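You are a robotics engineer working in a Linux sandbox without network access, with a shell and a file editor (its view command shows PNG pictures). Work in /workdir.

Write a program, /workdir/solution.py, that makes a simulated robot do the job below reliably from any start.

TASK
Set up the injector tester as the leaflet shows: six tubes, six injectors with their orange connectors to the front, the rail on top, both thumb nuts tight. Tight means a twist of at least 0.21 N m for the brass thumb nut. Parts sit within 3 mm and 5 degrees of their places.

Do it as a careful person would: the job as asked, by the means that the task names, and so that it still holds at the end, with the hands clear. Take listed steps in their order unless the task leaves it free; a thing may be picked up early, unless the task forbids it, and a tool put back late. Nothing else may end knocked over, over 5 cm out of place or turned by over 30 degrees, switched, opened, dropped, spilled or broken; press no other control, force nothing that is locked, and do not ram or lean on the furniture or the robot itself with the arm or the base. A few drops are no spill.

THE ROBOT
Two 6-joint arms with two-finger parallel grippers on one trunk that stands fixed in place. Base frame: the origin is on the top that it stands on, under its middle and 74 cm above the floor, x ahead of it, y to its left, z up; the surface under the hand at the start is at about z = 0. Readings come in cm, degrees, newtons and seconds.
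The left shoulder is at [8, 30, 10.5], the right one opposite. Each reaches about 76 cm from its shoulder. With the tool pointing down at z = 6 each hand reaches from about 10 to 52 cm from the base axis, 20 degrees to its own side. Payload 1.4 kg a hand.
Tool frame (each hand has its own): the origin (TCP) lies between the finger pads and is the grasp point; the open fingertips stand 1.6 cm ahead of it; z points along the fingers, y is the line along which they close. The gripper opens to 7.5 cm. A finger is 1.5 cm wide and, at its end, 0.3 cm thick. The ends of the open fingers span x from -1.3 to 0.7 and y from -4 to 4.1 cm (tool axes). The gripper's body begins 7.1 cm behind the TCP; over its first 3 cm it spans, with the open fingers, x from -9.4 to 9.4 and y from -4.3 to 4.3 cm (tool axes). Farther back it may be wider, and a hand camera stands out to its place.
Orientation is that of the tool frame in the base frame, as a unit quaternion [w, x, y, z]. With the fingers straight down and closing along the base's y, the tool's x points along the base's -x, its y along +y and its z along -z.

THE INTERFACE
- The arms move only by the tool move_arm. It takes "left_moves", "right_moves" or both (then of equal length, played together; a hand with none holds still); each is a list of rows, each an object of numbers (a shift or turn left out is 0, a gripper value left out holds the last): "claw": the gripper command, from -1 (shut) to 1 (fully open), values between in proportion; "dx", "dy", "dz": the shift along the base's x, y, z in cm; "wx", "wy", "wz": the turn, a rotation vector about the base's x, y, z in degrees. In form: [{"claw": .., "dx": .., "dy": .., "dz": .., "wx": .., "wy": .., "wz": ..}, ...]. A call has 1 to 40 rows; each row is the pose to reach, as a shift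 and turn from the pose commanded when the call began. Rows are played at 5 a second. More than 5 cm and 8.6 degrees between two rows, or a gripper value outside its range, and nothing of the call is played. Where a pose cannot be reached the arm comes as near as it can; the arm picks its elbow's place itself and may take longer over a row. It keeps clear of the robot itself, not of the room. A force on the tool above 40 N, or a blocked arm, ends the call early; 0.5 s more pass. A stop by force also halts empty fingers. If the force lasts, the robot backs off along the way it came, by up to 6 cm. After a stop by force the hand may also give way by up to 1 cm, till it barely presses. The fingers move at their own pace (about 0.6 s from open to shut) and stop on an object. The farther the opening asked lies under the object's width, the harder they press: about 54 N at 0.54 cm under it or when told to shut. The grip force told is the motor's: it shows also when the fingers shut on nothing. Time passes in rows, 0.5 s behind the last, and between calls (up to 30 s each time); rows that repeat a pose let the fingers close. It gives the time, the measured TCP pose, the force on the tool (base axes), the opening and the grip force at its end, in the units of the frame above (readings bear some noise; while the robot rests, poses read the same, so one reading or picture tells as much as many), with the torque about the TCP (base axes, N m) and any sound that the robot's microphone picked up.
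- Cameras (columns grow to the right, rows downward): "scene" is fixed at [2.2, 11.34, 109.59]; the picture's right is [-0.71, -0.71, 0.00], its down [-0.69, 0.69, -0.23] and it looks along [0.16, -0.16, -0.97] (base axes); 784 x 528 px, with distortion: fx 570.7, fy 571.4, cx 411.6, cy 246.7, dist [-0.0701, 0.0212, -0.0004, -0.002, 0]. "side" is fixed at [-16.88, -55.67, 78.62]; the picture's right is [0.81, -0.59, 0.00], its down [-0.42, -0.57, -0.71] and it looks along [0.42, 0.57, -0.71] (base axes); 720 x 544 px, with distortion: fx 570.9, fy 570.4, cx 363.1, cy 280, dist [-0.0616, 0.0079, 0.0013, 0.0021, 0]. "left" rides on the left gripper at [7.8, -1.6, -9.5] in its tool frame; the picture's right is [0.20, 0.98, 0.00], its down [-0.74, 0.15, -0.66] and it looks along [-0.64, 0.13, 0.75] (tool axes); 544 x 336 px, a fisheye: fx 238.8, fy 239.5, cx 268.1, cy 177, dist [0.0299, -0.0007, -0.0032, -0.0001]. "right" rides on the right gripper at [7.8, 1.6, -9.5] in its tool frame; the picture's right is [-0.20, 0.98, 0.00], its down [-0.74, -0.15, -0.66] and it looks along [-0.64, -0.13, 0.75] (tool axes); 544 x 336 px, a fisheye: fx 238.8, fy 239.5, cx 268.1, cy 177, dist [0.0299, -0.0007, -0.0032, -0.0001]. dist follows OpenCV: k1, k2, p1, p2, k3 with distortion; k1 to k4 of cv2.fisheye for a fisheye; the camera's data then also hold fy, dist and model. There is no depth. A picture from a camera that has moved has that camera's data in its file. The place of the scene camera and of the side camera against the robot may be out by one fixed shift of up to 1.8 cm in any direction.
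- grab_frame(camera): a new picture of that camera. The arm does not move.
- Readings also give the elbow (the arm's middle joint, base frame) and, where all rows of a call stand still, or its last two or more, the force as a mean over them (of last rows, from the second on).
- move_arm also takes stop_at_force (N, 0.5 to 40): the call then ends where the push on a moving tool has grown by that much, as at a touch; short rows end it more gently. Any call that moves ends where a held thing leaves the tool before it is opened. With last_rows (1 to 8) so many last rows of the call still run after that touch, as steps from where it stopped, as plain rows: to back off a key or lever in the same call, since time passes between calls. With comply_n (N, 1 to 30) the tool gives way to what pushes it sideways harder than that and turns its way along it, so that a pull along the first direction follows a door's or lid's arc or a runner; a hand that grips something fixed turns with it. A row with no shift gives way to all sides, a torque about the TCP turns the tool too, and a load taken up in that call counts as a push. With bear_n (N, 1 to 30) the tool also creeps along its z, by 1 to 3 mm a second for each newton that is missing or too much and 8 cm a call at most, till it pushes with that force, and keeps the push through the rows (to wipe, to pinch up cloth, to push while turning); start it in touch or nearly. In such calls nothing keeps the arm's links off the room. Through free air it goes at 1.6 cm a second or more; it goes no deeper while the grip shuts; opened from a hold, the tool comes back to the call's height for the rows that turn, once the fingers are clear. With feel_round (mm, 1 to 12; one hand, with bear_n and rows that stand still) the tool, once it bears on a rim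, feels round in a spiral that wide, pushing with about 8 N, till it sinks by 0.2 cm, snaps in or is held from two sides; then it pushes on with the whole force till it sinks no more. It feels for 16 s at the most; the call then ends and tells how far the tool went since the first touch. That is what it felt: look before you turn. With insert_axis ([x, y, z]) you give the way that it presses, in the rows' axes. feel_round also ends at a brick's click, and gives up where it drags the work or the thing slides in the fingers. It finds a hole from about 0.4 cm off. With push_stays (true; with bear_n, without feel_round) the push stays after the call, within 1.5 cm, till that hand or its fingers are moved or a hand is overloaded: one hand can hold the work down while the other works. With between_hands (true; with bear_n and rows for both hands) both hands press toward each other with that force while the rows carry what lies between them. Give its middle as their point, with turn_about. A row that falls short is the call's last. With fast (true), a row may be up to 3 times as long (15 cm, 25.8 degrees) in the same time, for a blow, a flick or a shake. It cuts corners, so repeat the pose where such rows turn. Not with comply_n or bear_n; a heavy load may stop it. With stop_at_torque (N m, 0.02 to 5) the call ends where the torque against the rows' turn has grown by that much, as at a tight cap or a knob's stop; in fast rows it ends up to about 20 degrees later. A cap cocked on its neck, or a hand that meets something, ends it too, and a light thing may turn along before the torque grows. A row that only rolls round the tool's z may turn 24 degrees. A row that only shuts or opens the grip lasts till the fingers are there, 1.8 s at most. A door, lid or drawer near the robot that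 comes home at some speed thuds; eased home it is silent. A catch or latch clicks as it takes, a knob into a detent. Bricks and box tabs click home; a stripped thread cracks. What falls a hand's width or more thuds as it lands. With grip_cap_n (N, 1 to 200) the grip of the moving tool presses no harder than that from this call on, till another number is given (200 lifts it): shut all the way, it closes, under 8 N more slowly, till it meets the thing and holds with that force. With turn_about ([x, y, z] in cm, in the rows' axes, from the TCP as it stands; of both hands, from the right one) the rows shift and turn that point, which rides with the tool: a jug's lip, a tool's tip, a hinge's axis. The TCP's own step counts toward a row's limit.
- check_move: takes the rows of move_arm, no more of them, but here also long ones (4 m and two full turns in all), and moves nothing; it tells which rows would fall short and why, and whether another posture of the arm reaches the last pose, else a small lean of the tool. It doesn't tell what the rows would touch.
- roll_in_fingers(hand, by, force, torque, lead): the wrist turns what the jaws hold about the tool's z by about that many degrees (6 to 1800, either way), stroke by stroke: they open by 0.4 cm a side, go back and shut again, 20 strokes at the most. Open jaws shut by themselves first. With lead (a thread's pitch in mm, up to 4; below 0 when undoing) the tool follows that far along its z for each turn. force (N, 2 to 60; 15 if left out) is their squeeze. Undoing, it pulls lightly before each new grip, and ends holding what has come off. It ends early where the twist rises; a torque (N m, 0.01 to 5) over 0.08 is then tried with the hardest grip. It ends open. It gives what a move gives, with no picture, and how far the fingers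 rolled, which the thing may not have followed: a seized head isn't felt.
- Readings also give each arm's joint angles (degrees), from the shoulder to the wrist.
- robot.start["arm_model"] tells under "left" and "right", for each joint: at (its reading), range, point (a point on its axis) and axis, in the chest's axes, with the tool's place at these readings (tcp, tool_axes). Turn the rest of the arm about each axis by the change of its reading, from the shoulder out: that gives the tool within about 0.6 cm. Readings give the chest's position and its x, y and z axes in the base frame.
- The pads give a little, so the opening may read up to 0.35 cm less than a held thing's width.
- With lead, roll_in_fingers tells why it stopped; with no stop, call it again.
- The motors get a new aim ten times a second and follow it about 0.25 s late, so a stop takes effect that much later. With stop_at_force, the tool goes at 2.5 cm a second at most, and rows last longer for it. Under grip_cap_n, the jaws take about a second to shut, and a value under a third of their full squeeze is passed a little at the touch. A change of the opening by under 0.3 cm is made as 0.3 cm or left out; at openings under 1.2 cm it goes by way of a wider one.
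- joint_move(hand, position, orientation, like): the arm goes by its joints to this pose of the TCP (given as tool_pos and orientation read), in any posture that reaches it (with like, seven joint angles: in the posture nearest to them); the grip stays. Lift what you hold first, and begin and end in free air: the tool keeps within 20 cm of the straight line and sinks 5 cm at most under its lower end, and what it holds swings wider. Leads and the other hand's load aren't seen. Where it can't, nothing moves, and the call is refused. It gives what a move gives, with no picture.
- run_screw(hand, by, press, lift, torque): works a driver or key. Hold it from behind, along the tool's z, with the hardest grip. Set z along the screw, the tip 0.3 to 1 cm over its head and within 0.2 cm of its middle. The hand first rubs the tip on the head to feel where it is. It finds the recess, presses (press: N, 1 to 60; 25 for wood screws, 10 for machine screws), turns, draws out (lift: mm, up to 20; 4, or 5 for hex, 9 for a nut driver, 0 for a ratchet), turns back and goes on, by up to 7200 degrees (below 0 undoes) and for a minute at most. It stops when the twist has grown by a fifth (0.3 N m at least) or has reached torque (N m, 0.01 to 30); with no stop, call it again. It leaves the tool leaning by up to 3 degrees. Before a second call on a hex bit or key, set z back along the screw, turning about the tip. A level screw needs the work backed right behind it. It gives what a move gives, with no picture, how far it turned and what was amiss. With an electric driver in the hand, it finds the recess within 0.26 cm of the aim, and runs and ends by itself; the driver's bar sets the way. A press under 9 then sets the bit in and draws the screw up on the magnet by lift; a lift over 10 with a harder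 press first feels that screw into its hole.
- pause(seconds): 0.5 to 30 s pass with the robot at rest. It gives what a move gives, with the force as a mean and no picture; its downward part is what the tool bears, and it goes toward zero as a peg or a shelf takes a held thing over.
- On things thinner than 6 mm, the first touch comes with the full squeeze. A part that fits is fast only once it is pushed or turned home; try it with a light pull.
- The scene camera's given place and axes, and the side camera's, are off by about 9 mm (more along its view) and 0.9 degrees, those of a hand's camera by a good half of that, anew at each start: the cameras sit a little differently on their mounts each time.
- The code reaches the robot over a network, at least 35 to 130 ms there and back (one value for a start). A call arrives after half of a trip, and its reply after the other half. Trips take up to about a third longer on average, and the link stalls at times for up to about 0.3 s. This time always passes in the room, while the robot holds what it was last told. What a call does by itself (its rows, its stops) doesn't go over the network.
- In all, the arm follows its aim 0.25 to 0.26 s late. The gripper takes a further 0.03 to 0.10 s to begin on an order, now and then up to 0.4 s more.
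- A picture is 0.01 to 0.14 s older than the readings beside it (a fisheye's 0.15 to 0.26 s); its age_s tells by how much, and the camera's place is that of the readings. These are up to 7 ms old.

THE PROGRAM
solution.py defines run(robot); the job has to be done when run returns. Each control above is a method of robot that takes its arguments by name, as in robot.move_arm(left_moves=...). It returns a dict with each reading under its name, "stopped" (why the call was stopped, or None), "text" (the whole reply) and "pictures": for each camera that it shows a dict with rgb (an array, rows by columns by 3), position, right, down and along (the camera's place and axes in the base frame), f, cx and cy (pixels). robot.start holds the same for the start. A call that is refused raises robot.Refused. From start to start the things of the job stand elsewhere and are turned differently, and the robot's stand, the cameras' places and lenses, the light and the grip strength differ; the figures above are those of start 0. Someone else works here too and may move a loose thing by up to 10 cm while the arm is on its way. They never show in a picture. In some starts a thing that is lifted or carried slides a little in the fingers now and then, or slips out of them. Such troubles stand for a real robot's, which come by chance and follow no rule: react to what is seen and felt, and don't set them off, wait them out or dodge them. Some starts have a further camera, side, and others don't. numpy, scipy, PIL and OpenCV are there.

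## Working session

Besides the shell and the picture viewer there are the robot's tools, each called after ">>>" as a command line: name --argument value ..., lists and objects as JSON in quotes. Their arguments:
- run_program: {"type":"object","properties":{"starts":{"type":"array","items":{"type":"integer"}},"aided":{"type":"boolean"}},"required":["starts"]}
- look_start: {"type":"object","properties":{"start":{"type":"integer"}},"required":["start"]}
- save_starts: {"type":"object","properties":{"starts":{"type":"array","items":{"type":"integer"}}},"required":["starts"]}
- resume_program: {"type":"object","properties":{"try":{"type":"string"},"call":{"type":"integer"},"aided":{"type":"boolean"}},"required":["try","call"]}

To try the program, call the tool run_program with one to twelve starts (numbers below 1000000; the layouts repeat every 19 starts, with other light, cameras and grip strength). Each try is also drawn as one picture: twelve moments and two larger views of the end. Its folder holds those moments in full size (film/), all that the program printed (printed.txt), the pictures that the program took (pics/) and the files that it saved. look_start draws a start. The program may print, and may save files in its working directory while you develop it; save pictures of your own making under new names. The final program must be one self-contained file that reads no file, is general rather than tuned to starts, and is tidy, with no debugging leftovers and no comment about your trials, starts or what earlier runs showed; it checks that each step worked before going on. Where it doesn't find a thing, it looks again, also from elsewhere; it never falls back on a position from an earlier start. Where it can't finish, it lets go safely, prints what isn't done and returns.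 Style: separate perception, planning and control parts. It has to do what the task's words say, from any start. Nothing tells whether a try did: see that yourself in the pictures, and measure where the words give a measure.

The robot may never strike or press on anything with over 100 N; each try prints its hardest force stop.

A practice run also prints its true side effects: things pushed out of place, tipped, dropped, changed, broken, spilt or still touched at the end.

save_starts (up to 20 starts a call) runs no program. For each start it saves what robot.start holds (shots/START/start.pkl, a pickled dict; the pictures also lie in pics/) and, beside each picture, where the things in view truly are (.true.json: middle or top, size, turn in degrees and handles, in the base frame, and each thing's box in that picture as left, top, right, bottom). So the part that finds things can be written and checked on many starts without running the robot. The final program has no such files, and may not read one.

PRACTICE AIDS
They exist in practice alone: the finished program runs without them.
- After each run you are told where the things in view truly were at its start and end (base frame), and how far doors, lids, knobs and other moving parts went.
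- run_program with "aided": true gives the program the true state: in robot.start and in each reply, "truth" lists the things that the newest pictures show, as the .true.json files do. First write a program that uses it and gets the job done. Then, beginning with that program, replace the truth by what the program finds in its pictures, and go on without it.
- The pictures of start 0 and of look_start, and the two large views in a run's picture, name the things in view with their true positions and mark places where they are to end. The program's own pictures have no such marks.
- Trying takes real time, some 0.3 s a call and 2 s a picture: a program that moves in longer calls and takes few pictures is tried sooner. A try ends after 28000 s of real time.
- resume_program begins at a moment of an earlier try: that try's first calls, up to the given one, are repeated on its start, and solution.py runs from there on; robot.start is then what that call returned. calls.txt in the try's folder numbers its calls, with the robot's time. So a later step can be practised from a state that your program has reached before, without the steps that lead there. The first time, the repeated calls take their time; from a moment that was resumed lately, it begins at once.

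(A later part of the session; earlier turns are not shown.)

```bash
cd /workdir; cat dev/src/60_space.py
```

```text
# ======================================================================================
# Planning: free space and paths
# ======================================================================================

def tool_pose(position, heading, tilt, lean=0.0):
    """A tool that points down, tilted toward heading and leaning about that direction."""
    return make_pose(position, rot_z(heading) @ rot_x(lean) @ rot_y(-tilt) @ TOOL_DOWN)


def park_pose(hand):
    heading = 105 * DEG * SIDE[hand]
    return tool_pose(arm_base(hand) + rot_z(heading) @ [31, 0, 14.5], heading, 26 * DEG)


def berth(hand, joints, tool):
    """Balls round an arm that the other one has to keep out of."""
    return np.vstack(arm_balls(hand, joints, tool)) + [0, 0, 0, 2.5]


def parked_berth(hand):
    """The berth of the other arm while it is parked."""
    other = HANDS[1 - HANDS.index(hand)]
    return berth(other, solve_joints(other, park_pose(other)), park_pose(other))


def straight(start, end, step=1.5, turn_deg=5.0):
    """Poses on the straight way from start (left out) to end."""
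    shift = end[:3, 3] - start[:3, 3]
    turn = twist_between(start, end)[3:]
    count = int(max(np.linalg.norm(shift) / step, np.linalg.norm(turn) / DEG / turn_deg)) + 1
    return [shifted(start @ from_twist(np.r_[0, 0, 0, turn * k / count]), shift * k / count)
            for k in range(1, count + 1)]


def as_balls(bodies):
    """The surfaces of some bodies as balls without a radius."""
    points = np.vstack([np.zeros((0, 3)), *[body.surface for body in bodies]])
    return np.c_[points, np.zeros(len(points))]


class Space:
    """The room that one arm has, with a given opening and load, among the things around it."""

    def __init__(self, hand, calibration, obstacles, balls, width, load=None):
        self.hand, self.calibration = hand, calibration
        self.balls = np.vstack([as_balls(obstacles), balls, TRUNK_BALLS])
        carried = [Body(gripper_shape(hand, round(width, 1)), np.eye(4))] + ([load] if load else [])
        solids = [(body.pose, solid) for body in carried for solid in body.solids]
        self.normals = np.vstack([solid.normals @ pose[:3, :3].T for pose, solid in solids])
        self.offsets = np.hstack([solid.offsets + solid.normals @ pose[:3, :3].T @ pose[:3, 3]
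                                  for pose, solid in solids])
        self.firsts = np.cumsum([0] + [len(solid.offsets) for _, solid in solids[:-1]])
        self.corners = np.vstack([transform(pose, solid.corners) for pose, solid in solids])

    def joints(self, tool):
        return self.calibration.joints(self.hand, tool)

    def slack(self, tool):
        return joint_slack(self.joints(tool))

    def lowest(self, tool):
        """Height of the lowest point of the gripper, its camera and its load."""
        camera = HAND_BALLS[self.hand][-1]
        return min(transform(tool, self.corners)[:, 2].min(), transform(tool, camera[:3])[2] - camera[3])

    def gap(self, tool):
        """The least distance (up to 3 cm) to anything but the bench; below 0 if the pose is not possible."""
        joints = self.joints(tool)
        if joint_slack(joints) < 0 or self.lowest(tool) < -0.3:
            return -9.0
        near, far = arm_balls(self.hand, joints, tool)
        balls = np.vstack([self.balls, near])
        to_links = (cdist(far[:, :3], balls[:, :3]) - far[:, 3:]).min(0) - balls[:, 3]
        local = transform(inverse(tool), balls[:, :3])
        reach = balls[:, 3:] + 3
        close = np.all((local > self.corners.min(0) - reach) & (local < self.corners.max(0) + reach), 1)
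        heights = local[close] @ self.normals.T - self.offsets
        to_hand = np.maximum.reduceat(heights, self.firsts, 1).min(1) - balls[close, 3]
        return min(to_links.min() - 0.5, to_hand.min(initial=3.0))

    def least_gap(self, poses, enough=-np.inf):
        """The least gap over some poses; the search ends at the first that is under enough."""
        least = 3.0
        for pose in poses:
            least = min(least, self.gap(pose))
            if least < enough:
                break
        return least

    def raised(self, tool, height, inward=0.0):
        """A pose above tool, tilted outward as far as the wrist needs, with nothing below height."""
        out = unit((tool[:3, 3] - arm_base(self.hand)) * [1, 1, 0])
        for back, tilt in itertools.product((0, 4, 8), DEG * np.arange(0, 70, 4)):
            turn = Rotation.from_rotvec(tilt * np.cross(out, UP)).as_matrix()
            pose = make_pose(tool[:3, 3] - (inward + back) * out, turn @ tool[:3, :3])
            pose = shifted(pose, max(0, height - self.lowest(pose)) * UP)
            if self.slack(pose) > 1:
                return pose
        return None

    def swing(self, start, end):
        """Poses on the way on which all joints turn evenly."""
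        first, last = self.joints(start), self.joints(end)
        count = int(np.max(np.abs(last - first) / DEG / [2.5, 2.5, 3, 4, 4, 5])) + 1
        return [self.calibration.tool(self.hand, joints) for joints in np.linspace(first, last, count + 1)[1:]]

    def passable(self, way, start, margin):
        """Whether a way keeps the margin, but for its ends, which may lie nearer to things."""
        ends = [(pose, min(self.gap(pose), self.lowest(pose)) - 0.15) for pose in (start, way[-1])]
        for pose in way[len(way) // 2::4] + way[::-1]:
            needed = min([margin] + [gap + 0.1 * np.linalg.norm(pose[:3, 3] - end[:3, 3]) for end, gap in ends])
            if min(self.gap(pose), self.lowest(pose)) < max(needed, -1):
                return False
        return True

    def way(self, start, end, height=0.0, margin=1.5):
        """A free way from start to end that crosses at least at the given height, or None."""
        for inward, rise in itertools.product((0, 8, 16), (0, 4, 8, 12, 17, 23)):
            above = self.raised(start, height + rise, inward), self.raised(end, height + rise, inward)
            if above[0] is None or above[1] is None:
                continue
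            for climb in (straight, self.swing):
                way = climb(start, above[0]) + self.swing(*above) + climb(above[1], end)
                if self.passable(way, start, margin):
                    return way
        return self.detour(start, end, margin)

    def detour(self, start, end, margin, tries=400):
        """A free way found by growing two trees of random postures toward each other, or None."""
        random = np.random.default_rng(0)
        trees = [[(self.joints(pose), [pose])] for pose in (start, end)]
        for attempt in range(tries):
            grown, other = trees[attempt % 2], trees[1 - attempt % 2]
            joints, way = grown[random.integers(len(grown))]
            joints = joints + DEG * random.normal(size=6) * [15, 15, 15, 20, 12, 25] * random.uniform(0.2, 1.5)
            pose = self.calibration.tool(self.hand, joints)
            if self.gap(pose) < 0 or not np.allclose(self.joints(pose), joints, atol=0.01):
                continue
            branch = self.swing(way[-1], pose)
            if self.passable(branch, way[-1], margin):
                grown.append((joints, way + branch))
                rest = min(other, key=lambda node: np.linalg.norm(node[0] - joints))[1]
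                link = self.swing(pose, rest[-1])
                if self.gap(pose) >= margin and self.passable(link, pose, margin):
                    whole = way + branch + link + rest[::-1]
                    return whole[::-1] if attempt % 2 else whole
        return None
```

```bash
cd /workdir; cat dev/src/70_arm.py dev/src/90_job.py
```

```text
# ======================================================================================
# Control: the arms
# ======================================================================================

class Trouble(Exception):
    """A step did not work as planned."""


FULL_WIDTH = 7.5


class Load(Body):
    """A part in the fingers; its pose is given in the tool frame."""

    def __init__(self, hold, pose):
        super().__init__(hold.kind.shape, between_pads(pose), spread(0.1, 1))
        self.kind, self.hand, self.grip = hold.kind, hold.hand, hold.grip

    @property
    def hold(self):
        return Hold(self.kind, self.hand, self.grip, inverse(self.pose))


class Arm:
    """One arm: its readings, its true pose by the calibration, and its moves."""

    def __init__(self, rig, hand):
        self.rig, self.hand = rig, hand
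        self.mount = camera_mount(hand)
        self.trim = np.eye(4)
        self.load = None

    def reading(self, name):
        return np.array(self.rig.readings[f"{self.hand}_{name}"], float)

    @property
    def reported(self):
        """The tool's pose as the motors tell it."""
        return make_pose(self.reading("tool_pos"),
                         Rotation.from_quat(np.roll(self.reading("orientation"), -1)).as_matrix())

    @property
    def joints(self):
        joints = solve_joints(self.hand, self.reported)
        return DEG * np.delete(self.reading("joint angles"), 2) if joints is None else joints

    @property
    def tool(self):
        """The tool's true pose: that of the calibration, trimmed by what the last picture from nearby showed."""
        return self.rig.calibration.tool(self.hand, self.joints) @ self.trim

    @property
    def width(self):
        return float(self.reading("gripper_width"))

    @property
    def holds(self):
        """Whether the fingers still have their load between them."""
        return self.load is not None and self.width > 0.5

    @property
    def force(self):
        return self.reading("wrist_force")

    @property
    def twist(self):
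        """Torque about the vertical on the tool, from the part of it that the big joints' friction leaves alone."""
        line = self.reported[:3, :3] @ WRIST_TO_TCP
        return float(self.reading("wrist_torque") @ line / line[2])

    def bodies(self, tool):
        """The gripper and its load at a tool pose."""
        gripper = Body(gripper_shape(self.hand, round(self.width, 1)), tool)
        return [gripper, Body(self.load.shape, tool @ self.load.pose)] if self.load else [gripper]

    def play(self, rows, **options):
        """One call of move_arm. Returns why it stopped early, or None."""
        self.rig.readings = self.rig.call("move_arm", **{f"{self.hand}_moves": rows}, **options)
        return self.rig.readings["stopped"]

    def aim(self, tool):
        """The pose that the motors have to report for the tool to truly be at a pose."""
        joints = self.rig.calibration.joints(self.hand, tool @ inverse(self.trim))
        if joints is None:
            raise Trouble("a pose is out of reach")
        return arm_chain(self.hand, joints)[2]

    def rows(self, aims):
        """Rows that lead from the reported pose through the aims."""
        start = self.reported
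        steps = [np.r_[aim[:3, 3] - start[:3, 3], start[:3, :3] @ twist_between(start, aim)[3:] / DEG]
                 for aim in aims]
        return [dict(zip(("dx", "dy", "dz", "wx", "wy", "wz"), step.tolist())) for step in steps]

    def follow(self, poses, **options):
        """Lead the tool through poses and let it come to rest. Returns why it stopped early, or None."""
        aims = [self.reported]
        for pose in poses:
            aims += straight(aims[-1], self.aim(pose), 3.0, 8.2)
        aims = aims[1:]
        while aims:
            now, aims = straight(self.reported, aims[0], 4.5, 8.0) + aims[1:36], aims[36:]
            stopped = self.play(self.rows(now if aims else now + now[-1:]), **options)
            miss = twist_between(self.reported, now[-1])
            if stopped or np.linalg.norm(miss[:3]) > 2.0 or np.linalg.norm(miss[3:]) > 6 * DEG:
                return stopped or "the arm fell short"
        return None

    def move(self, poses):
        """Lead the tool through free poses."""
        stopped = self.follow(poses)
        if stopped:
            raise Trouble(f"the {self.hand} arm stopped: {stopped}")

    def move_to(self, pose):
        self.move(straight(self.tool, pose))

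    def creep(self, tool, sink=0.0, **options):
        """Take most of a short way to a pose, as the joints overshoot it when they break loose, and sink further."""
        near = self.tool @ from_twist(0.7 * twist_between(self.tool, tool))
        return self.follow(straight(self.tool, shifted(near, -sink * UP), 0.4), **options)

    def settle(self, tool, shift, turn=1.5 * DEG):
        """Creep toward a near pose until the tool is within a shift and a turn of it, or leans on something."""
        for _ in range(4):
            miss = (tool[:3, 3] - self.tool[:3, 3]) * [1, 1, 0.6]
            near = np.linalg.norm(miss) < shift and np.linalg.norm(twist_between(self.tool, tool)[3:]) < turn
            if near or self.force @ unit(miss) < -13:
                break
            stopped = self.creep(tool)
            if stopped:
                raise Trouble(f"the {self.hand} arm stopped: {stopped}")

    def open(self, width=FULL_WIDTH, **options):
        self.play([{"claw": float(np.clip(2 * width / FULL_WIDTH - 1, -1, 1))}] * 2, **options)


class Rig:
    """The robot: its two arms, their calibration and its cameras."""

    def __init__(self, robot):
        self.robot, self.readings = robot, robot.start
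        self.calibration = Calibration()
        self.arms = {hand: Arm(self, hand) for hand in HANDS}
        self.gains = {}

    def other(self, arm):
        return next(other for other in self.arms.values() if other is not arm)

    def call(self, control, **arguments):
        try:
            return getattr(self.robot, control)(**arguments)
        except self.robot.Refused as refusal:
            raise Trouble(f"{control} was refused: {refusal}") from refusal

    def picture(self, camera, pose=None):
        """A new picture with balanced colours; pose is where the camera truly is, if that is known."""
        picture = Picture(self.call("grab_frame", camera=camera)["pictures"][camera])
        if pose is not None:
            picture.pose = pose
        self.gains[camera] = picture.balance(self.calibration.stand[1, 3], self.gains.get(camera))
        return picture

    def space(self, arm, obstacles, width=None, load=None):
        """The room that an arm has beside the other one."""
        other = self.other(arm)
        return Space(arm.hand, self.calibration, obstacles + other.bodies(other.tool),
                     berth(other.hand, other.joints, other.tool),
                     arm.width if width is None else width, load)


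# ======================================================================================
# Control: the job
# ======================================================================================

# The outer places come first, while there is room for the hand beside them.
PLACES = [*[(kind, slot) for kind in (TUBES, INJECTORS) for slot in (0, 5, 1, 4, 2, 3)],
          (RAILS, 0), (NUTS, 0), (NUTS, 1)]
TRIES_PER_STEP = 14


class Job:
    """The steps of the job in their order, and what is done when one of them fails."""

    def __init__(self, robot):
        self.rig = Rig(robot)
        self.bench = Bench(self.rig.calibration)
        self.eyes = Eyes(self.rig, self.bench)
        self.scout = Scout(self.rig, self.bench, self.eyes)
        self.failed_holds = collections.defaultdict(list)
        self.done = set()
        self.last_seen = None
        *parts, rail, left_nut, right_nut = [(self.install, *place) for place in PLACES]
        # One nut that is tightened alone levers the rail up, so both are run down first and tightened by turns.
        self.steps = [(self.prepare,), *parts, (self.inspect, (INJECTORS,)), rail, (self.inspect, (RAILS, INJECTORS)),
                      left_nut, (self.turn_nut, 0, "run down"), right_nut,
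                      (self.turn_nut, 1, "tighten"), (self.turn_nut, 0, "tighten"),
                      *[(square_connector, self.scout, slot) for slot in range(INJECTORS.number)],
                      (self.turn_nut, 1, "prove"), (self.turn_nut, 0, "prove")]

    def prepare(self):
        """Clear the scene camera's view, find the things and calibrate the arms."""
        arms = list(self.rig.arms.values())
        for arm in arms:
            found = self.eyes.find_mount(arm)
            self.fly(arm, park_pose(arm.hand))
            if not found:
                self.eyes.find_mount(arm)
        if not (self.eyes.find_stand() or any(self.seek_stand(arm) for arm in arms)):
            raise Trouble("the stand is not to be seen")
        self.survey_anew()
        for arm in reversed(arms):
            self.scout.calibrate(arm)
            self.scout.park(arm)
        self.survey_anew()
        self.scout.settle_doubts()
        self.scout.search(self.bench.stand.position)

    def fly(self, arm, pose):
        """Go to a pose above everything, as long as it is not known where things are."""
        arm.move(self.rig.space(arm, []).way(arm.tool, pose, STUD_TOP + 3) or [])

    def seek_stand(self, arm):
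        """Look for the stand with a hand's camera from high above the bench."""
        for heading in DEG * np.array([-45, 0]) * SIDE[arm.hand]:
            self.fly(arm, tool_pose(arm_base(arm.hand) + rot_z(heading) @ [36, 0, 17], heading, 30 * DEG))
            if found := self.eyes.find_stand(arm):
                break
        self.fly(arm, park_pose(arm.hand))
        return found

    def survey_anew(self):
        """Take the loose things from the scene picture; they are believed unless there are too many of a kind."""
        self.bench.things.clear()
        self.eyes.survey(STANDING)
        for thing in self.bench.things:
            if len(self.bench.loose(thing.kind)) <= thing.kind.number:
                thing.trust = BELIEVED

    def transfer(self, things, targets, failed):
        """Move one of some things toward one of some stations. Returns the carrier's arm, the thing and its station."""
        plan = plan_transfer(self.bench, things, targets, failed[1:]) or plan_clearing(self.bench, things, failed[1:])
        if plan is None:
            for thing in things:
                thing.trust = DOUBTED
            raise Trouble(f"no hand can take the {things[0].kind.name} as it lies")
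        note('== PLAN', plan.hold.kind.name, plan.hold.hand, 'grip', GRIPS[plan.hold.kind].index(plan.hold.grip), plan.cost, pz(plan.origin.part.pose), '->', pz(plan.target.part.pose), plan.pick.tool[:3, 2])  #D
        carrier = Carrier(self.scout, plan)
        try:
            return carrier.arm, carrier.run(), plan.target
        except Trouble:
            failed.append(plan.hold)
            raise
        finally:
            self.last_seen = carrier.arm.tool[:3, 3]

    def install(self, kind, slot):
        """Take a loose part of a kind and put it in its place, or where it can be taken better."""
        bench = self.bench
        if kind in (TUBES, INJECTORS) and (RAILS, 0) in bench.placed:
            bench.loosen(RAILS, 0, bench.part(RAILS, 0).pose)
        if kind is not RAILS and (rails := bench.occupants(RAILS, bench.seat(RAILS, 0))):
            self.transfer(rails, resting_places(bench, RAILS), [])
            return
        if kind in bench.missing() and self.find_lost(kind, slot):
            return
        seat = Station(bench, kind, bench.seat(kind, slot), plays=(1.2, 0.7) if kind is INJECTORS else (0.7,))
        things = [thing for thing in bench.loose(kind) if bench.is_in_stand(thing.pose)] or bench.loose(kind)
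        if not things:
            raise Trouble(f"no loose {kind.name} is to be found")
        arm, thing, station = self.transfer(things, [seat], self.failed_holds[kind, slot])
        if station is seat:
            bench.things.remove(thing)
            bench.put(kind, slot)
            self.check_placing(arm, kind, slot)
        else:
            thing.trust = DOUBTED
            self.scout.settle_doubts()

    def check_placing(self, arm, kind, slot):
        """Check a part from the hand that has just let go of it, which sees best how an injector is turned."""
        sight = self.eyes.look(arm)
        overlay('placed', sight.picture, self.bench.obstacles(), sight.screens)  #D
        match, seated = self.eyes.check_part(sight, kind, slot, spin_deg=2.4)
        if not seated and kind is INJECTORS and match.quality > 0.8:
            self.bench.loosen(kind, slot, match.pose)
        elif seated or kind is RAILS or self.verify([(kind, slot)]):
            return
        raise Trouble(f"the {kind.name} does not sit right")

    def find_lost(self, kind, slot):
        """Search for a lost part. Returns whether it has fallen into its place."""
        origin = self.bench.stand.position if self.last_seen is None else self.last_seen
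        if np.linalg.norm(origin[:2] - self.bench.seat(kind, slot)[:2, 3]) < 4:
            self.bench.put(kind, slot)
            if self.verify([(kind, slot)]):
                return True
        self.scout.search(origin)
        return False

    def verify(self, keys):
        """Whether some placed parts show in their places; those that do not count as loose again.

        Injectors that have turned under the rail are left to be squared.
        """
        amiss = self.scout.inspect(keys, 20 if (RAILS, 0) in self.bench.placed else 3.5)
        for (kind, slot), match in amiss.items():
            note('NOT SEATED', kind.name, slot)  #D
            self.bench.loosen(kind, slot, match.pose if is_seen(kind, match) else None)
        return not amiss

    def inspect(self, kinds):
        if not self.verify([key for key in self.bench.placed if key[0] in kinds]):
            raise Trouble("a part does not sit right")

    def turn_nut(self, slot, stage):
        turner = NutTurner(self.scout, slot)
        if not turner.arrive():
            self.bench.loosen(NUTS, slot, None)
            raise Trouble("the nut is not on its stud")
        turner.run_down()
        if stage != "run down":
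            turner.tighten()
        turner.leave()

    def take_stock(self):
        """After a trouble, find out how things stand."""
        for arm in sorted(self.rig.arms.values(), key=lambda arm: -arm.tool[2, 3]):
            self.scout.park(arm)
        self.eyes.survey(FALLEN)
        self.scout.settle_doubts()

    def open_steps(self):
        """The steps that are still to be done; a part that has come loose opens the checks after it again."""
        steps = []
        for step in self.steps:
            if step[1:] not in self.bench.placed if step[0] == self.install else steps or step not in self.done:
                self.done.discard(step)
                steps.append(step)
        return steps

    def work(self):
        restore(self)  #D
        tries, trouble = collections.Counter(), None
        while (steps := self.open_steps()) and tries[steps[0]] < TRIES_PER_STEP:
            keep(self)  #D
            tries[steps[0]] += 1
            action, *arguments = steps[0]
            try:
                if trouble and action != self.prepare:
                    self.take_stock()
                trouble = None
                action(*arguments)
                self.done.add(steps[0])
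            except Trouble as new_trouble:
                trouble = new_trouble
                note('TROUBLE', trouble, snd(self.rig.readings))  #D
        self.finish(trouble)

    def finish(self, trouble):
        """Take the hands away and tell what is not done."""
        for arm in self.rig.arms.values():
            with contextlib.suppress(Trouble):
                if arm.reading("grasp_force") > 5:
                    arm.open(arm.width + 1.5)
                self.scout.park(arm)
        for kind, count in collections.Counter(kind for kind, slot in PLACES
                                               if (kind, slot) not in self.bench.placed).items():
            print(f"Not done: {kind.name}, {count} of {kind.number} not in place.")
        if self.open_steps():
            print(f"Not done: the connectors and the thumb nuts have not passed their last check ({trouble}).")
        else:
            print("All steps are carried out.")


def run(robot):
    Job(robot).work()
```

```bash
cd /workdir; cat dev/src/10_kin.py dev/src/50_calib.py; tail -30 runs/025_start79/printed.txt | cut -c1-200
```

```text
# ======================================================================================
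# Geometry: kinematics
# ======================================================================================

JOINT_RANGE = DEG * np.array([[-148, 173], [-88, 118], [26, 175], [-88, 88], [2, 178], [-118, 118]])
SHOULDER_OUT = 2.0
UPPER_ARM = 26.4
FOREARM = np.array([24.5, 0.0, 6.0])
WRIST_DROP = 7.4
WRIST_TO_TCP = np.array([4.4, 0.0, 16.63])
TOOL_DOWN = np.diag([-1.0, 1.0, -1.0])


def arm_base(hand):
    return np.array([6.0, 30.0 * SIDE[hand], 10.5])


def arm_chain(hand, joints):
    """Points on the six joint axes, the axes, and the tool's pose."""
    side = SIDE[hand]
    turn = rot_z(-side * joints[0])
    across = turn[:, 1]
    shoulder = arm_base(hand) + SHOULDER_OUT * turn[:, 0]
    turn = turn @ rot_y(joints[1])
    elbow = shoulder + UPPER_ARM * turn[:, 2]
    turn = turn @ rot_y(joints[2] - np.pi / 2)
    knuckle = elbow + turn @ FOREARM
    turn = turn @ rot_y(joints[3] - np.pi / 2)
    wrist = knuckle - WRIST_DROP * turn[:, 2]
    swing = side * turn[:, 0]
    turn = turn @ rot_x(side * (joints[4] - np.pi / 2)) @ rot_z(side * joints[5])
    points = np.array([arm_base(hand), shoulder, elbow, knuckle, wrist, wrist])
    axes = np.array([-side * UP, across, across, across, swing, side * turn[:, 2]])
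    turn = turn @ TOOL_DOWN
    return points, axes, make_pose(wrist + turn @ WRIST_TO_TCP, turn)


def solve_joints(hand, tool):
    """Joint angles of the ideal arm for a tool pose, or None if it is out of reach."""
    side = SIDE[hand]
    wrist = transform(tool, -WRIST_TO_TCP) - arm_base(hand)
    heading = np.arctan2(wrist[1], wrist[0])
    m = rot_z(-heading) @ tool[:3, :3] @ TOOL_DOWN
    swing = np.arcsin(np.clip(-m[1, 2], -1, 1))
    pitch = np.arctan2(m[0, 2], m[2, 2])
    roll = np.arctan2(m[1, 0], m[1, 1])
    out = np.hypot(wrist[0], wrist[1]) - SHOULDER_OUT + WRIST_DROP * np.sin(pitch)
    up = wrist[2] + WRIST_DROP * np.cos(pitch)
    span, fore = np.hypot(out, up), np.hypot(FOREARM[0], FOREARM[2])
    if not 5 < span < UPPER_ARM + fore:
        return None
    lift = np.arctan2(out, up) - np.arccos((UPPER_ARM**2 + span**2 - fore**2) / (2 * UPPER_ARM * span))
    bend = (np.arccos((span**2 - UPPER_ARM**2 - fore**2) / (2 * UPPER_ARM * fore))
            + np.arctan2(FOREARM[2], FOREARM[0]))
    return np.array([-side * heading, lift, bend, pitch - lift - bend + np.pi,
                     np.pi / 2 + side * swing, side * roll])


def joint_slack(joints):
    """Degrees that the joints have left; below 0 if one is past its end or there are no such joints."""
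    if joints is None:
        return -90.0
    return min((joints - JOINT_RANGE[:, 0]).min(), (JOINT_RANGE[:, 1] - joints).min()) / DEG


def camera_mount(hand):
    """Design pose of a hand's camera in its tool frame."""
    side = SIDE[hand]
    along = unit(np.array([-0.643, 0.133 * side, 0.7545]))
    right = unit(np.array([0.202 * side, 0.979, 0.0]))
    down = unit(np.cross(along, right))
    return make_pose([7.785, -1.614 * side, -9.505], np.c_[np.cross(down, along), down, along])


# ======================================================================================
# Perception: calibration of the arms against the stand
# ======================================================================================

def gravity_torques(points, axes, tool):
    """About how hard the arm's own weight turns each joint, in N m."""
    centres = np.vstack([(points[1:4] + points[2:5]) / 2, transform(tool, [[-4.4, 0, -14], [-4, 0, -8.5]])])
    weights = -0.0981 * np.array([1.3, 1.0, 0.5, 0.4, 0.7])
    levers = centres[None] - points[:, None]
    moments = (levers[..., 1] * axes[:, None, 0] - levers[..., 0] * axes[:, None, 1]) * weights
    return np.triu(moments, -1).sum(1)


class Calibration:
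    """Where the stand is, and where each tool truly is for given joint readings.

    The unknowns are the stand's x, y and yaw and, for each arm, the joints' offsets, their
    sag under load, a small twist of the tool and a shift of the whole arm. Every sighting
    of the stand refines them.
    """

    SAG = DEG * np.array([0, 0.055, 0.13, 0.27, 0.62, 0])
    HOME = DEG * np.array([0, 25, 71, 84, 90, 0])
    TOOL_NOISE = spread(0.06, 0.17)

    def __init__(self):
        self.restart(np.eye(4))

    def restart(self, stand):
        arm_mean = np.r_[np.zeros(6), self.SAG, -0.07, 0, -0.09, np.zeros(6)]
        self.prior = np.r_[stand[:2, 3], yaw_of(stand), arm_mean, arm_mean]
        self.cov = block_diag(np.diag([2, 2, 2 * DEG]) ** 2, *[self._arm_cov(hand) for hand in HANDS])
        self.values, self.precision = self.prior.copy(), np.linalg.inv(self.cov)
        self.sightings = []

    def _arm_cov(self, hand):
        """At home the fingertips are read nearly right, so the arm's shift makes up for its offsets there."""
        root = np.diag(np.r_[DEG * np.array([1, 1, 1.5, 3, 2.5, 3]), 0.35 * self.SAG + 1e-5,
                             0.06, 0.06, 0.1, 0.25 * DEG, 0.25 * DEG, 1e-5, 0.5, 0.5, 0.5])
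        points, axes, tool = arm_chain(hand, self.HOME)
        root[18:] -= np.cross(axes, tool[:3, 3] - points).T @ root[:6]
        return root @ root.T

    @property
    def stand(self):
        return make_pose([self.values[0], self.values[1], 0], rot_z(self.values[2]))

    @staticmethod
    def _columns(hand):
        first = 3 + 21 * HANDS.index(hand)
        return slice(first, first + 21)

    def _errors(self, hand):
        values = self.values[self._columns(hand)]
        return values[:6], values[6:12], values[12:18], values[18:]

    def _chain(self, hand, joints, torques=None):
        offsets, sag, twist, shift = self._errors(hand)
        if torques is None:
            torques = gravity_torques(*arm_chain(hand, joints))
        points, axes, tool = arm_chain(hand, joints + offsets + sag * torques)
        return points + shift, axes, shifted(tool @ from_twist(twist), shift)

    def tool(self, hand, joints):
        """The tool's true pose at these joint readings."""
        return self._chain(hand, joints)[2]

    def joints(self, hand, tool):
        """The joint readings at which the tool truly has this pose, or None."""
        offsets, sag, twist, shift = self._errors(hand)
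        true = solve_joints(hand, shifted(tool, -shift) @ inverse(from_twist(twist)))
        if true is None:
            return None
        return true - offsets - sag * gravity_torques(*arm_chain(hand, true - offsets))

    def _linearised(self, hand, joints, torques):
        """The tool's pose in the stand's frame, and its twist for each unknown."""
        points, axes, tool = self._chain(hand, joints, torques)
        by_joint = np.c_[np.cross(axes, tool[:3, 3] - points) @ tool[:3, :3], axes @ tool[:3, :3]].T
        rates = np.zeros((6, len(self.values)))
        rates[:, :3] = -adjoint(inverse(tool) @ self.stand)[:, [0, 1, 5]]
        rates[:, self._columns(hand)] = np.c_[by_joint, by_joint * torques, np.eye(6), np.eye(6, 3) @ tool[:3, :3].T]
        return inverse(self.stand) @ tool, rates

    def count(self, hand):
        """How many sightings of the stand there are from a hand."""
        return sum(sighting[0] == hand for sighting in self.sightings)

    def uncertainty(self, hand, joints):
        """Covariance of the tool's twist against the stand."""
        rates = self._linearised(hand, joints, gravity_torques(*arm_chain(hand, joints)))[1]
        return rates @ self.cov @ rates.T + self.TOOL_NOISE

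    def add(self, hand, joints, tool_in_stand, information):
        """Take in where a picture showed the tool in the stand's frame."""
        weight = np.linalg.inv(np.linalg.inv(information + 1e-3 * np.eye(6)) + self.TOOL_NOISE)
        self.sightings = [old for old in self.sightings if old[0] != hand or np.abs(old[1] - joints).max() > 4 * DEG]
        self.sightings.append((hand, joints, gravity_torques(*arm_chain(hand, joints)), tool_in_stand, weight))
        for robust in (False, True, True):
            normal, pull = self.precision.copy(), self.precision @ (self.prior - self.values)
            for hand, joints, torques, seen, weight in self.sightings:
                expected, rates = self._linearised(hand, joints, torques)
                miss = twist_between(expected, seen)
                weight = weight / (1 + robust * (miss @ weight @ miss) / 15)
                normal += rates.T @ weight @ rates
                pull += rates.T @ weight @ miss
            self.cov = np.linalg.inv(normal)
            self.values = self.values + self.cov @ pull


_pose(arm.hand))
    ~~~~~~~~~~~^^^^^^^^^^^^^^^^^^^^^^^^^^
  File "solution.py", line 2015, in travel
    if self.try_travel(arm, pose):
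       ~~~~~~~~~~~~~~~^^^^^^^^^^^
  File "solution.py", line 2006, in try_travel
    way = self.rig.space(arm, self.bench.obstacles(), load=arm.load).way(arm.tool, pose, height)
  File "solution.py", line 1251, in way
    way = climb(start, above[0]) + self.swing(*above) + climb(above[1], end)
          ~~~~~^^^^^^^^^^^^^^^^^
  File "solution.py", line 1232, in swing
    count = int(np.max(np.abs(last - first) / DEG / [2.5, 2.5, 3, 4, 4, 5])) + 1
                              ~~~~~^~~~~~~
TypeError: unsupported operand type(s) for -: 'float' and 'NoneType'

 [645] calls 645 real 1868.17 in calls 894.68
```

```bash
cd /workdir; cat dev/src/78_scout.py dev/src/80_carry.py
```

```text
# ======================================================================================
# Control: going about and looking
# ======================================================================================

CRUISE = 11.5


class Scout:
    """Leads the arms about the bench, and takes their cameras to where something has to be looked at."""

    def __init__(self, rig, bench, eyes):
        self.rig, self.bench, self.eyes = rig, bench, eyes
        self.seeds = itertools.count()
        self.vain_searches = 0

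    def try_travel(self, arm, pose, height=CRUISE):
        """Go to a pose if there is a free way."""
        way = self.rig.space(arm, self.bench.obstacles(), load=arm.load).way(arm.tool, pose, height)
        if way:
            arm.move(way)
            arm.trim = np.eye(4)
        return way is not None

    def travel(self, arm, pose):
        """Go to a pose; an arm that is hemmed in first feels its way upward."""
        for _ in range(3):
            if self.try_travel(arm, pose):
                return
            arm.follow(straight(arm.tool, shifted(arm.tool, 2 * UP)), stop_at_force=15)
        raise Trouble(f"there is no free way for the {arm.hand} arm")

    def park(self, arm):
        if np.linalg.norm(arm.tool[:3, 3] - park_pose(arm.hand)[:3, 3]) > 5:
            self.travel(arm, park_pose(arm.hand))

    def post(self, arm, point, distances, slopes_deg, lowest, merit, obstacles=()):
        """Take an arm's camera to the best of some places from which it sees a point. Returns whether it got there."""
        space = self.rig.space(arm, self.bench.obstacles() + list(obstacles), FULL_WIDTH)
        poses = viewpoints(space, point, distances, slopes_deg, lowest, next(self.seeds))
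        merits = [merit(pose) for pose in poses]
        note('post', arm.hand, len(poses), max(merits, default=0))  #D
        if not any(merits[k] > 0 and self.try_travel(arm, poses[k]) for k in np.argsort(merits)[:-4:-1]):
            return False
        if arm.width < FULL_WIDTH - 0.5:
            arm.open()
        return True

    def calibrate(self, arm):
        """Look at the stand from several places, each time from where the arm is least well known."""
        calibration = self.rig.calibration

        def merit(tool):
            joints = calibration.joints(arm.hand, tool)
            if not calibration.count(arm.hand):
                return joint_slack(joints)
            return np.linalg.det(calibration.uncertainty(arm.hand, joints))

        for attempt in range(9):
            point = transform(calibration.stand, [0, (0, 5, -5)[attempt % 3], 3])
            if calibration.count(arm.hand) < 6 and self.post(arm, point, (20, 36), (20, 65), CRUISE + 2, merit):
                self.eyes.look(arm)

    def post_watcher(self, arm):
        """Bring the other hand's camera to where it sees this hand's part from another side, if it can."""
        watcher, (gripper, part) = self.rig.other(arm), arm.bodies(arm.tool)

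        def merit(tool):
            screens = [gripper, Body(gripper_shape(watcher.hand, FULL_WIDTH), tool)]
            return side_view_merit(self.eyes.preview(watcher, tool), part, screens, (arm.tool @ arm.mount)[:3, 3])

        return self.post(watcher, part.position, (20, 40), (35, 85), 6, merit, arm.bodies(shifted(arm.tool, -5 * UP)))

    def view(self, body, slopes_deg, without=None, beside=None):
        """A near and open sight of a body from one of the hands, or None.

        without names the body among the bench's things; beside is an earlier sight from which this one should differ.
        """
        point = body.surface.mean(0)
        for arm in sorted(self.rig.arms.values(), key=lambda arm: abs(np.linalg.norm(point - arm_base(arm.hand)) - 36)):
            def merit(tool):
                screens = [Body(gripper_shape(arm.hand, FULL_WIDTH), tool), *self.bench.obstacles(without)]
                return near_view_merit(self.eyes.preview(arm, tool), body, screens, beside and beside.picture)

            self.park(self.rig.other(arm))
            if self.post(arm, point, (17, 34), slopes_deg, CRUISE, merit):
                return self.eyes.look(arm)
        return None

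    def settle_doubt(self, thing):
        """Look at a thing from near and from two sides; it is confirmed, found nearby or forgotten."""
        sight = self.view(thing, (10, 50), thing) or self.view(thing, (0, 75), thing)
        if sight is None and thing.kind not in SEAT_Z:
            thing.trust = BELIEVED
            return
        sights = sight and [sight, *filter(None, [self.view(thing, (10, 65), thing, sight)])]
        if sight and self.eyes.examine(sights, thing) and not self.bench.has_twin(thing):
            thing.trust = CONFIRMED
            overlay('sure', sight.picture, self.bench.obstacles(), sight.screens)  #D
            return
        self.bench.things.remove(thing)
        if sight:
            self.eyes.look_around(sight, thing.middle, self.bench.missing())

    def settle_doubts(self):
        for _ in range(12):
            if doubted := [thing for thing in self.bench.things if thing.trust == DOUBTED]:
                self.settle_doubt(doubted[0])

    def search(self, origin):
        """Look all over the bench for the things that are missing, first near origin.

        While an arm is out, the scene camera sees what that arm hides when it is parked.
        """
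        places = patch((10, 28, 46), self.bench.stand.position[1] + np.arange(-50, 51, 20), 0)
        places = sorted(places, key=lambda place: np.linalg.norm(place[:2] - origin[:2]))
        for count, place in enumerate([origin * [1, 1, 0]] * 2 + places):
            if not self.bench.missing() or self.vain_searches > 2:
                return
            if sight := self.view(Body(HOLDER, make_pose(place)), (0, 45)):
                self.eyes.look_around(sight, place, self.bench.missing())
                if count % 3 == 1:
                    self.eyes.survey(FALLEN, self.bench.missing())
                self.settle_doubts()
        self.vain_searches += 1

    def inspect(self, keys, spin_deg=3.5):
        """Look at placed parts from up to four places. Returns the best match for each that never shows in place."""
        matches, sight = {key: [] for key in keys}, None
        for key in [key for key in keys for _ in range(4)]:
            if key in matches and (sight := self.view(self.bench.part(*key), (45, 85), key, sight)):
                for other in list(matches):
                    # Faint matches count if they keep agreeing and no better one shows the part elsewhere.
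                    faint = [match.quality for match in matches[other] if match.share > 0.3]
                    least = np.clip(max(faint) - 0.08, 0.36, 0.55) if len(faint) > 1 else 0.55
                    match, seated = self.eyes.check_part(sight, *other, spin_deg, least)
                    matches[other].append(match)
                    if seated:
                        del matches[other]
                overlay('inspect', sight.picture, self.bench.obstacles(), sight.screens)  #D
        return {key: best_match(seen) for key, seen in matches.items() if seen}


# ======================================================================================
# Control: carrying parts
# ======================================================================================

class Carrier:
    """Carries out one transfer: picks a part up, carries it and puts it down."""

    def __init__(self, scout, plan):
        self.scout, self.bench, self.eyes, self.plan = scout, scout.bench, scout.eyes, plan
        self.arm, self.kind = scout.rig.arms[plan.hold.hand], plan.hold.kind
        self.goal_in_stand = None
        self.watched = False

    def run(self):
        """Returns the part as a loose thing at its new pose."""
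        try:
            self.pick()
            return self.put([self.plan.target])
        except Trouble as trouble:  #D
            note('CARRY TROUBLE', trouble, snd(self.scout.rig.readings))  #D
            raise  #D
        finally:
            if self.arm.holds:
                self.put_back()
            self.arm.load = None

    def sight_things(self, wanted):
        """Bring the poses of the wanted thing and of those around it up to date."""
        sight = self.eyes.look(self.arm)
        near = [thing for thing in self.bench.things if thing.distance([wanted.middle])[0] < 14]
        for thing in sorted(near, key=lambda thing: np.linalg.norm(thing.middle - sight.picture.pose[:3, 3])):
            match = self.eyes.see_again(sight, thing, 0.5)
            if thing is wanted:
                gone = match.quality < 0.35 if thing.trust == CONFIRMED else not is_seen(thing.kind, match)
            else:
                gone = thing.trust != CONFIRMED and match.share > 0.7 and match.quality < 0.35
            if gone:
                thing.trust = DOUBTED
        overlay('pick', sight.picture, self.bench.obstacles(), sight.screens)  #D
        if any(thing.trust == DOUBTED for thing in near):
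            raise Trouble("something is not where it was")

    def pick(self):
        arm, plan, thing = self.arm, self.plan, self.plan.origin.thing
        self.scout.park(self.scout.rig.other(arm))
        if arm.width > plan.pick.width + 1:
            arm.open(plan.pick.width)
        self.scout.travel(arm, shifted(plan.pick.tool, plan.pick.back))
        arm.open(plan.pick.width)
        self.sight_things(thing)
        plan.origin = Station(self.bench, self.kind, thing.pose, thing, [plan.pick.width - plan.hold.grip.width])
        stance = plan.origin.stance_at(plan.hold, plan.in_part, 0, [plan.pick.back])
        if stance is None:
            raise Trouble(f"there is no room to take the {self.kind.name} as planned")
        if np.linalg.norm(stance.tool[:3, 3] + stance.back - arm.tool[:3, 3]) > 0.3 * plan.origin.plays[0]:
            arm.move_to(shifted(stance.tool, 0.9 * stance.back))
        arm.move_to(stance.tool)
        for _ in range(2):
            self.eyes.see_again(self.eyes.look(arm), thing, 0.2, 0.3)
            if np.linalg.norm((thing.pose @ plan.in_part)[:3, 3] - arm.tool[:3, 3]) < 0.15:
                break
            arm.settle(thing.pose @ plan.in_part, 0.12)
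        load = Load(plan.hold, inverse(arm.tool) @ thing.pose)
        arm.open(0)
        note('gripped', arm.width, arm.force, arm.reading('grasp_force'))  #D
        if not load.grip.is_felt(arm.width):
            thing.trust = DOUBTED
            arm.open(stance.width)
            arm.move_to(shifted(arm.tool, stance.back))
            raise Trouble(f"the fingers missed the {self.kind.name}")
        self.bench.things.remove(thing)
        arm.load = load
        arm.move_to(shifted(arm.tool, (plan.origin.entry + HOVER) * UP))
        self.sight_load()

    def sight_load(self, strained=False):
        """Bring the held part's pose up to date."""
        sight = self.eyes.look(self.arm, strained)
        if not (self.arm.holds and self.eyes.measure_load(self.arm, sight)):
            raise Trouble(f"the {self.kind.name} is not in the fingers as it should be")
        if self.watched:
            self.eyes.watch_load(self.arm, sight)
        return sight

    def approach(self, stations):
        """Carry the part above the best of some stations. Returns the stance and the entry height there."""
        arm, hold = self.arm, self.arm.load.hold
        stances = [station.stance(hold) or station.stance(hold, 0) for station in stations]
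        stance = cheapest(stances)
        if stance is None:
            raise Trouble(f"there is no room to put the {self.kind.name} down as it is held")
        station = stations[stances.index(stance)]
        self.goal_in_stand = station.to_stand @ stance.tool @ arm.load.pose
        self.scout.travel(arm, shifted(self.goal(), (station.entry + HOVER + 0.5) * UP) @ inverse(arm.load.pose))
        return stance, station.entry

    def goal(self, sight=None):
        """Where the part is to go; for an injector, a sight tells just where the mouth of its tube is."""
        goal = self.bench.stand.pose @ self.goal_in_stand
        if sight and self.kind is INJECTORS and self.bench.is_in_stand(goal):
            tube = TUBES, int(np.argmin(np.abs(HOLE_Y - self.goal_in_stand[1, 3])))
            match = self.eyes.locate(sight, self.bench.part(*tube), spread(0.04, np.array([0.6, 0.6, 0.01])), tube)
            if match.quality > 0.6:
                goal[:2, 3] = transform(match.pose, 10 * UP)[:2]
        return goal

    def height_over(self, goal):
        return (self.arm.tool @ self.arm.load.pose)[2, 3] - goal[2, 3]

    def align(self, height):
        """Bring the held part straight above its goal. Returns the goal as last seen."""
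        arm, turn = self.arm, (0.3 if self.kind is RAILS else 1.2) * DEG
        for _ in range(4):
            goal = self.goal(self.sight_load())
            above, part = shifted(goal, height * UP), arm.tool @ arm.load.pose
            miss = (part[:3, 3] - above[:3, 3]) * [1, 1, 0.2]
            note('align', tw(above, part), tr(self.kind.name, arm.tool[:3, 3]))  #D
            if np.linalg.norm(miss) < 0.13 and np.linalg.norm(twist_between(above, part)[3:]) < 1.5 * turn:
                break
            arm.settle(above @ inverse(arm.load.pose), 0.1, turn)
        return goal

    def lower(self, goal, entry, push):
        """Lower the held part, in short steps where it enters and comes home, until it bears push; then ease off."""
        arm, least, stalls = self.arm, np.inf, []
        for _ in range(30):
            height = self.height_over(goal)
            if height < -0.05 or len(stalls) > 4:
                break
            step = 0.9 if 1.5 < height < entry - 0.5 else min(0.35, height + 0.2)
            stopped = arm.creep(shifted(goal, height * UP) @ inverse(arm.load.pose), step, stop_at_force=22)
            note('  down', tw(goal, arm.tool @ arm.load.pose), arm.force, stopped or '')  #D
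            short = step - height + self.height_over(goal)
            stalls = stalls + [0 if stopped else short] if short > 0.5 * step else []
            if not stalls:
                least = min(least, arm.force[2])
            if not arm.holds or (stalls and stopped) or arm.force[2] > min(least + push + 6 * (not stalls), 28):
                break
        if sum(stalls) > 0.1:
            arm.creep(arm.tool, -0.7 * sum(stalls))

    def put(self, stations):
        """Put the held part down at one of some stations; if it does not go in, the other hand comes to watch."""
        stance, entry = self.approach(stations)
        for attempt, aside in enumerate([0 * UP, 0 * UP, *circle(0.15, 0, 4)]):
            if attempt == (self.kind is not RAILS) and self.bench.is_in_stand(self.goal()):
                self.watched = self.scout.post_watcher(self.arm)
            goal = shifted(self.align(entry + HOVER), aside)
            self.lower(goal, entry, min(9 + 3 * attempt, 16))
            self.sight_load(strained=True)
            note('lowered', attempt, tw(goal, self.arm.tool @ self.arm.load.pose), tr(self.kind.name, self.arm.tool[:3, 3]))  #D
            if self.height_over(goal) < 0.45:
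                return self.release(stance)
            self.arm.move_to(shifted(self.arm.tool, (entry + HOVER + 0.6 - self.height_over(goal)) * UP))
        raise Trouble(f"the {self.kind.name} does not go in")

    def release(self, stance):
        """Let go of the part and draw the fingers back. Returns the part as a loose thing."""
        arm = self.arm
        thing = Thing(self.kind, arm.tool @ arm.load.pose, BELIEVED)
        arm.open(stance.width)
        arm.load = None
        self.bench.things.append(thing)
        arm.move_to(shifted(arm.tool, stance.back))
        return thing

    def put_back(self):
        """Set the held part down where it came from or on a free place; failing that, right below by touch."""
        arm, home = self.arm, self.plan.origin
        self.watched = False
        try:
            self.scout.park(self.scout.rig.other(arm))
            stations = [home] if home.stance(arm.load.hold, 0) else resting_places(self.bench, self.kind)
            self.put(stations).trust = DOUBTED
        except Trouble:
            if arm.holds:
                part = arm.bodies(arm.tool)[1]
                with contextlib.suppress(Trouble):
                    self.lower(shifted(part.pose, -part.bottom * UP), np.inf, 6)
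                self.release(Stance(arm.tool, arm.width + 1.5, 3 * UP, 0.0)).trust = DOUBTED
```

```bash
cd /workdir; grep -n "File\|Error" runs/025_start79/printed.txt | cut -c1-140; tail -40 runs/025_start79/notes.txt | cut -c1-220
```

```text
3:  File "solution.py", line 2015, in travel
6:  File "solution.py", line 2006, in try_travel
8:  File "solution.py", line 1251, in way
11:  File "solution.py", line 1232, in swing
14:TypeError: unsupported operand type(s) for -: 'float' and 'NoneType'
[631]   see thumb nut 1 0.95 62 1.00 [-0.11 -0.04 -0.01  0.01  0.01 -0.02]
[636] look left 191 0.52 [-0.08  0.02 -0.02 -0.02  0.08  0.1 ]
[636]   see thumb nut 1 0.92 62 1.00 [-0.02  0.02 -0.   -0.01  0.03 -0.  ]
[638] gripped 2.74 [-1.2  5.1 -0.2] 57.0
[640] look left 253 0.71 [-0.07  0.04 -0.02  0.    0.02  0.07]
[640]   load 0.08 0.94 47 [-0.01 -0.01 -0.    0.03 -0.04 -0.  ]
[640]   load 0.35 0.96 47 [-0.01 -0.01  0.01  0.03 -0.5  -0.  ]
[645] DROPPED thumb nut 7.00 [([62.2, 29.3, 1.0], -87.0, 180)]
[645] CARRY TROUBLE injected drop []
[645] TROUBLE injected drop []
[645] Traceback (most recent call last):
  File "solution.py", line 2800, in run
    try: _run(_Proxy(robot))
         ~~~~^^^^^^^^^^^^^^^
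  File "solution.py", line 2704, in run
    Job(robot).work()
    ~~~~~~~~~~~~~~~^^
  File "solution.py", line 2678, in work
    self.take_stock()
    ~~~~~~~~~~~~~~~^^
  File "solution.py", line 2656, in take_stock
    self.scout.park(arm)
    ~~~~~~~~~~~~~~~^^^^^
  File "solution.py", line 2022, in park
    self.travel(arm, park_pose(arm.hand))
    ~~~~~~~~~~~^^^^^^^^^^^^^^^^^^^^^^^^^^
  File "solution.py", line 2015, in travel
    if self.try_travel(arm, pose):
       ~~~~~~~~~~~~~~~^^^^^^^^^^^
  File "solution.py", line 2006, in try_travel
    way = self.rig.space(arm, self.bench.obstacles(), load=arm.load).way(arm.tool, pose, height)
  File "solution.py", line 1251, in way
    way = climb(start, above[0]) + self.swing(*above) + climb(above[1], end)
          ~~~~~^^^^^^^^^^^^^^^^^
  File "solution.py", line 1232, in swing
    count = int(np.max(np.abs(last - first) / DEG / [2.5, 2.5, 3, 4, 4, 5])) + 1
                              ~~~~~^~~~~~~
TypeError: unsupported operand type(s) for -: 'float' and 'NoneType'

[645] calls 645 real 1868.17 in calls 894.68
```

```bash
cd /workdir; grep -n "solve_joints\|\.joints(\|joint_slack\|is None" dev/src/*.py | cut -c1-170
```

```text
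dev/src/10_kin.py:38:def solve_joints(hand, tool):
dev/src/10_kin.py:59:def joint_slack(joints):
dev/src/10_kin.py:61:    if joints is None:
dev/src/30_picture.py:96:        return cv2.remap(self.colours if image is None else image, pixels[..., 0], pixels[..., 1],
dev/src/40_fit.py:24:                if piece.paint is None:
dev/src/50_calib.py:59:        if torques is None:
dev/src/50_calib.py:71:        true = solve_joints(hand, shifted(tool, -shift) @ inverse(from_twist(twist)))
dev/src/50_calib.py:72:        if true is None:
dev/src/57_bench.py:114:        return supports is None or any(other.distance(body.surface).min() < 0.8 for other in supports)
dev/src/57_bench.py:119:            return ((near is None or np.linalg.norm((transform(pose, kind.middle) - near)[:2]) < 2.2 + 0.08 * kind.size)
dev/src/60_space.py:23:    return berth(other, solve_joints(other, park_pose(other)), park_pose(other))
dev/src/60_space.py:56:        return self.calibration.joints(self.hand, tool)
dev/src/60_space.py:59:        return joint_slack(self.joints(tool))
dev/src/60_space.py:68:        joints = self.joints(tool)
dev/src/60_space.py:69:        if joint_slack(joints) < 0 or self.lowest(tool) < -0.3:
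dev/src/60_space.py:103:        first, last = self.joints(start), self.joints(end)
dev/src/60_space.py:120:            if above[0] is None or above[1] is None:
dev/src/60_space.py:131:        trees = [[(self.joints(pose), [pose])] for pose in (start, end)]
dev/src/60_space.py:137:            if self.gap(pose) < 0 or not np.allclose(self.joints(pose), joints, atol=0.01):
dev/src/64_plan.py:44:        slack = joint_slack(self.calibration.joints(hold.hand, shifted(tool, (self.entry + HOVER) * UP)))
dev/src/64_plan.py:46:            slack = min(slack, joint_slack(self.calibration.joints(hold.hand, tool)))
dev/src/64_plan.py:150:        rests = resting_places(bench, things[0].kind) if rests is None else [r for r in rests if r not in targets]
dev/src/70_arm.py:44:        joints = solve_joints(self.hand, self.reported)
dev/src/70_arm.py:45:        return DEG * np.delete(self.reading("joint angles"), 2) if joints is None else joints
dev/src/70_arm.py:83:        joints = self.rig.calibration.joints(self.hand, tool @ inverse(self.trim))
dev/src/70_arm.py:84:        if joints is None:
dev/src/70_arm.py:169:                     arm.width if width is None else width, load)
dev/src/75_eyes.py:38:        pose = None if self.scene_in_stand is None else self.bench.stand.pose @ self.scene_in_stand
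dev/src/75_eyes.py:50:        if match is None or match.quality < 0.5:
dev/src/75_eyes.py:169:            if best is None or match.quality > best.quality + 0.04:
dev/src/78_scout.py:53:            joints = calibration.joints(arm.hand, tool)
dev/src/78_scout.py:55:                return joint_slack(joints)
dev/src/78_scout.py:92:        if sight is None and thing.kind not in SEAT_Z:
dev/src/80_carry.py:53:        if stance is None:
dev/src/80_carry.py:90:        if stance is None:
dev/src/90_job.py:72:        if plan is None:
dev/src/90_job.py:122:        origin = self.bench.stand.position if self.last_seen is None else self.last_seen
```

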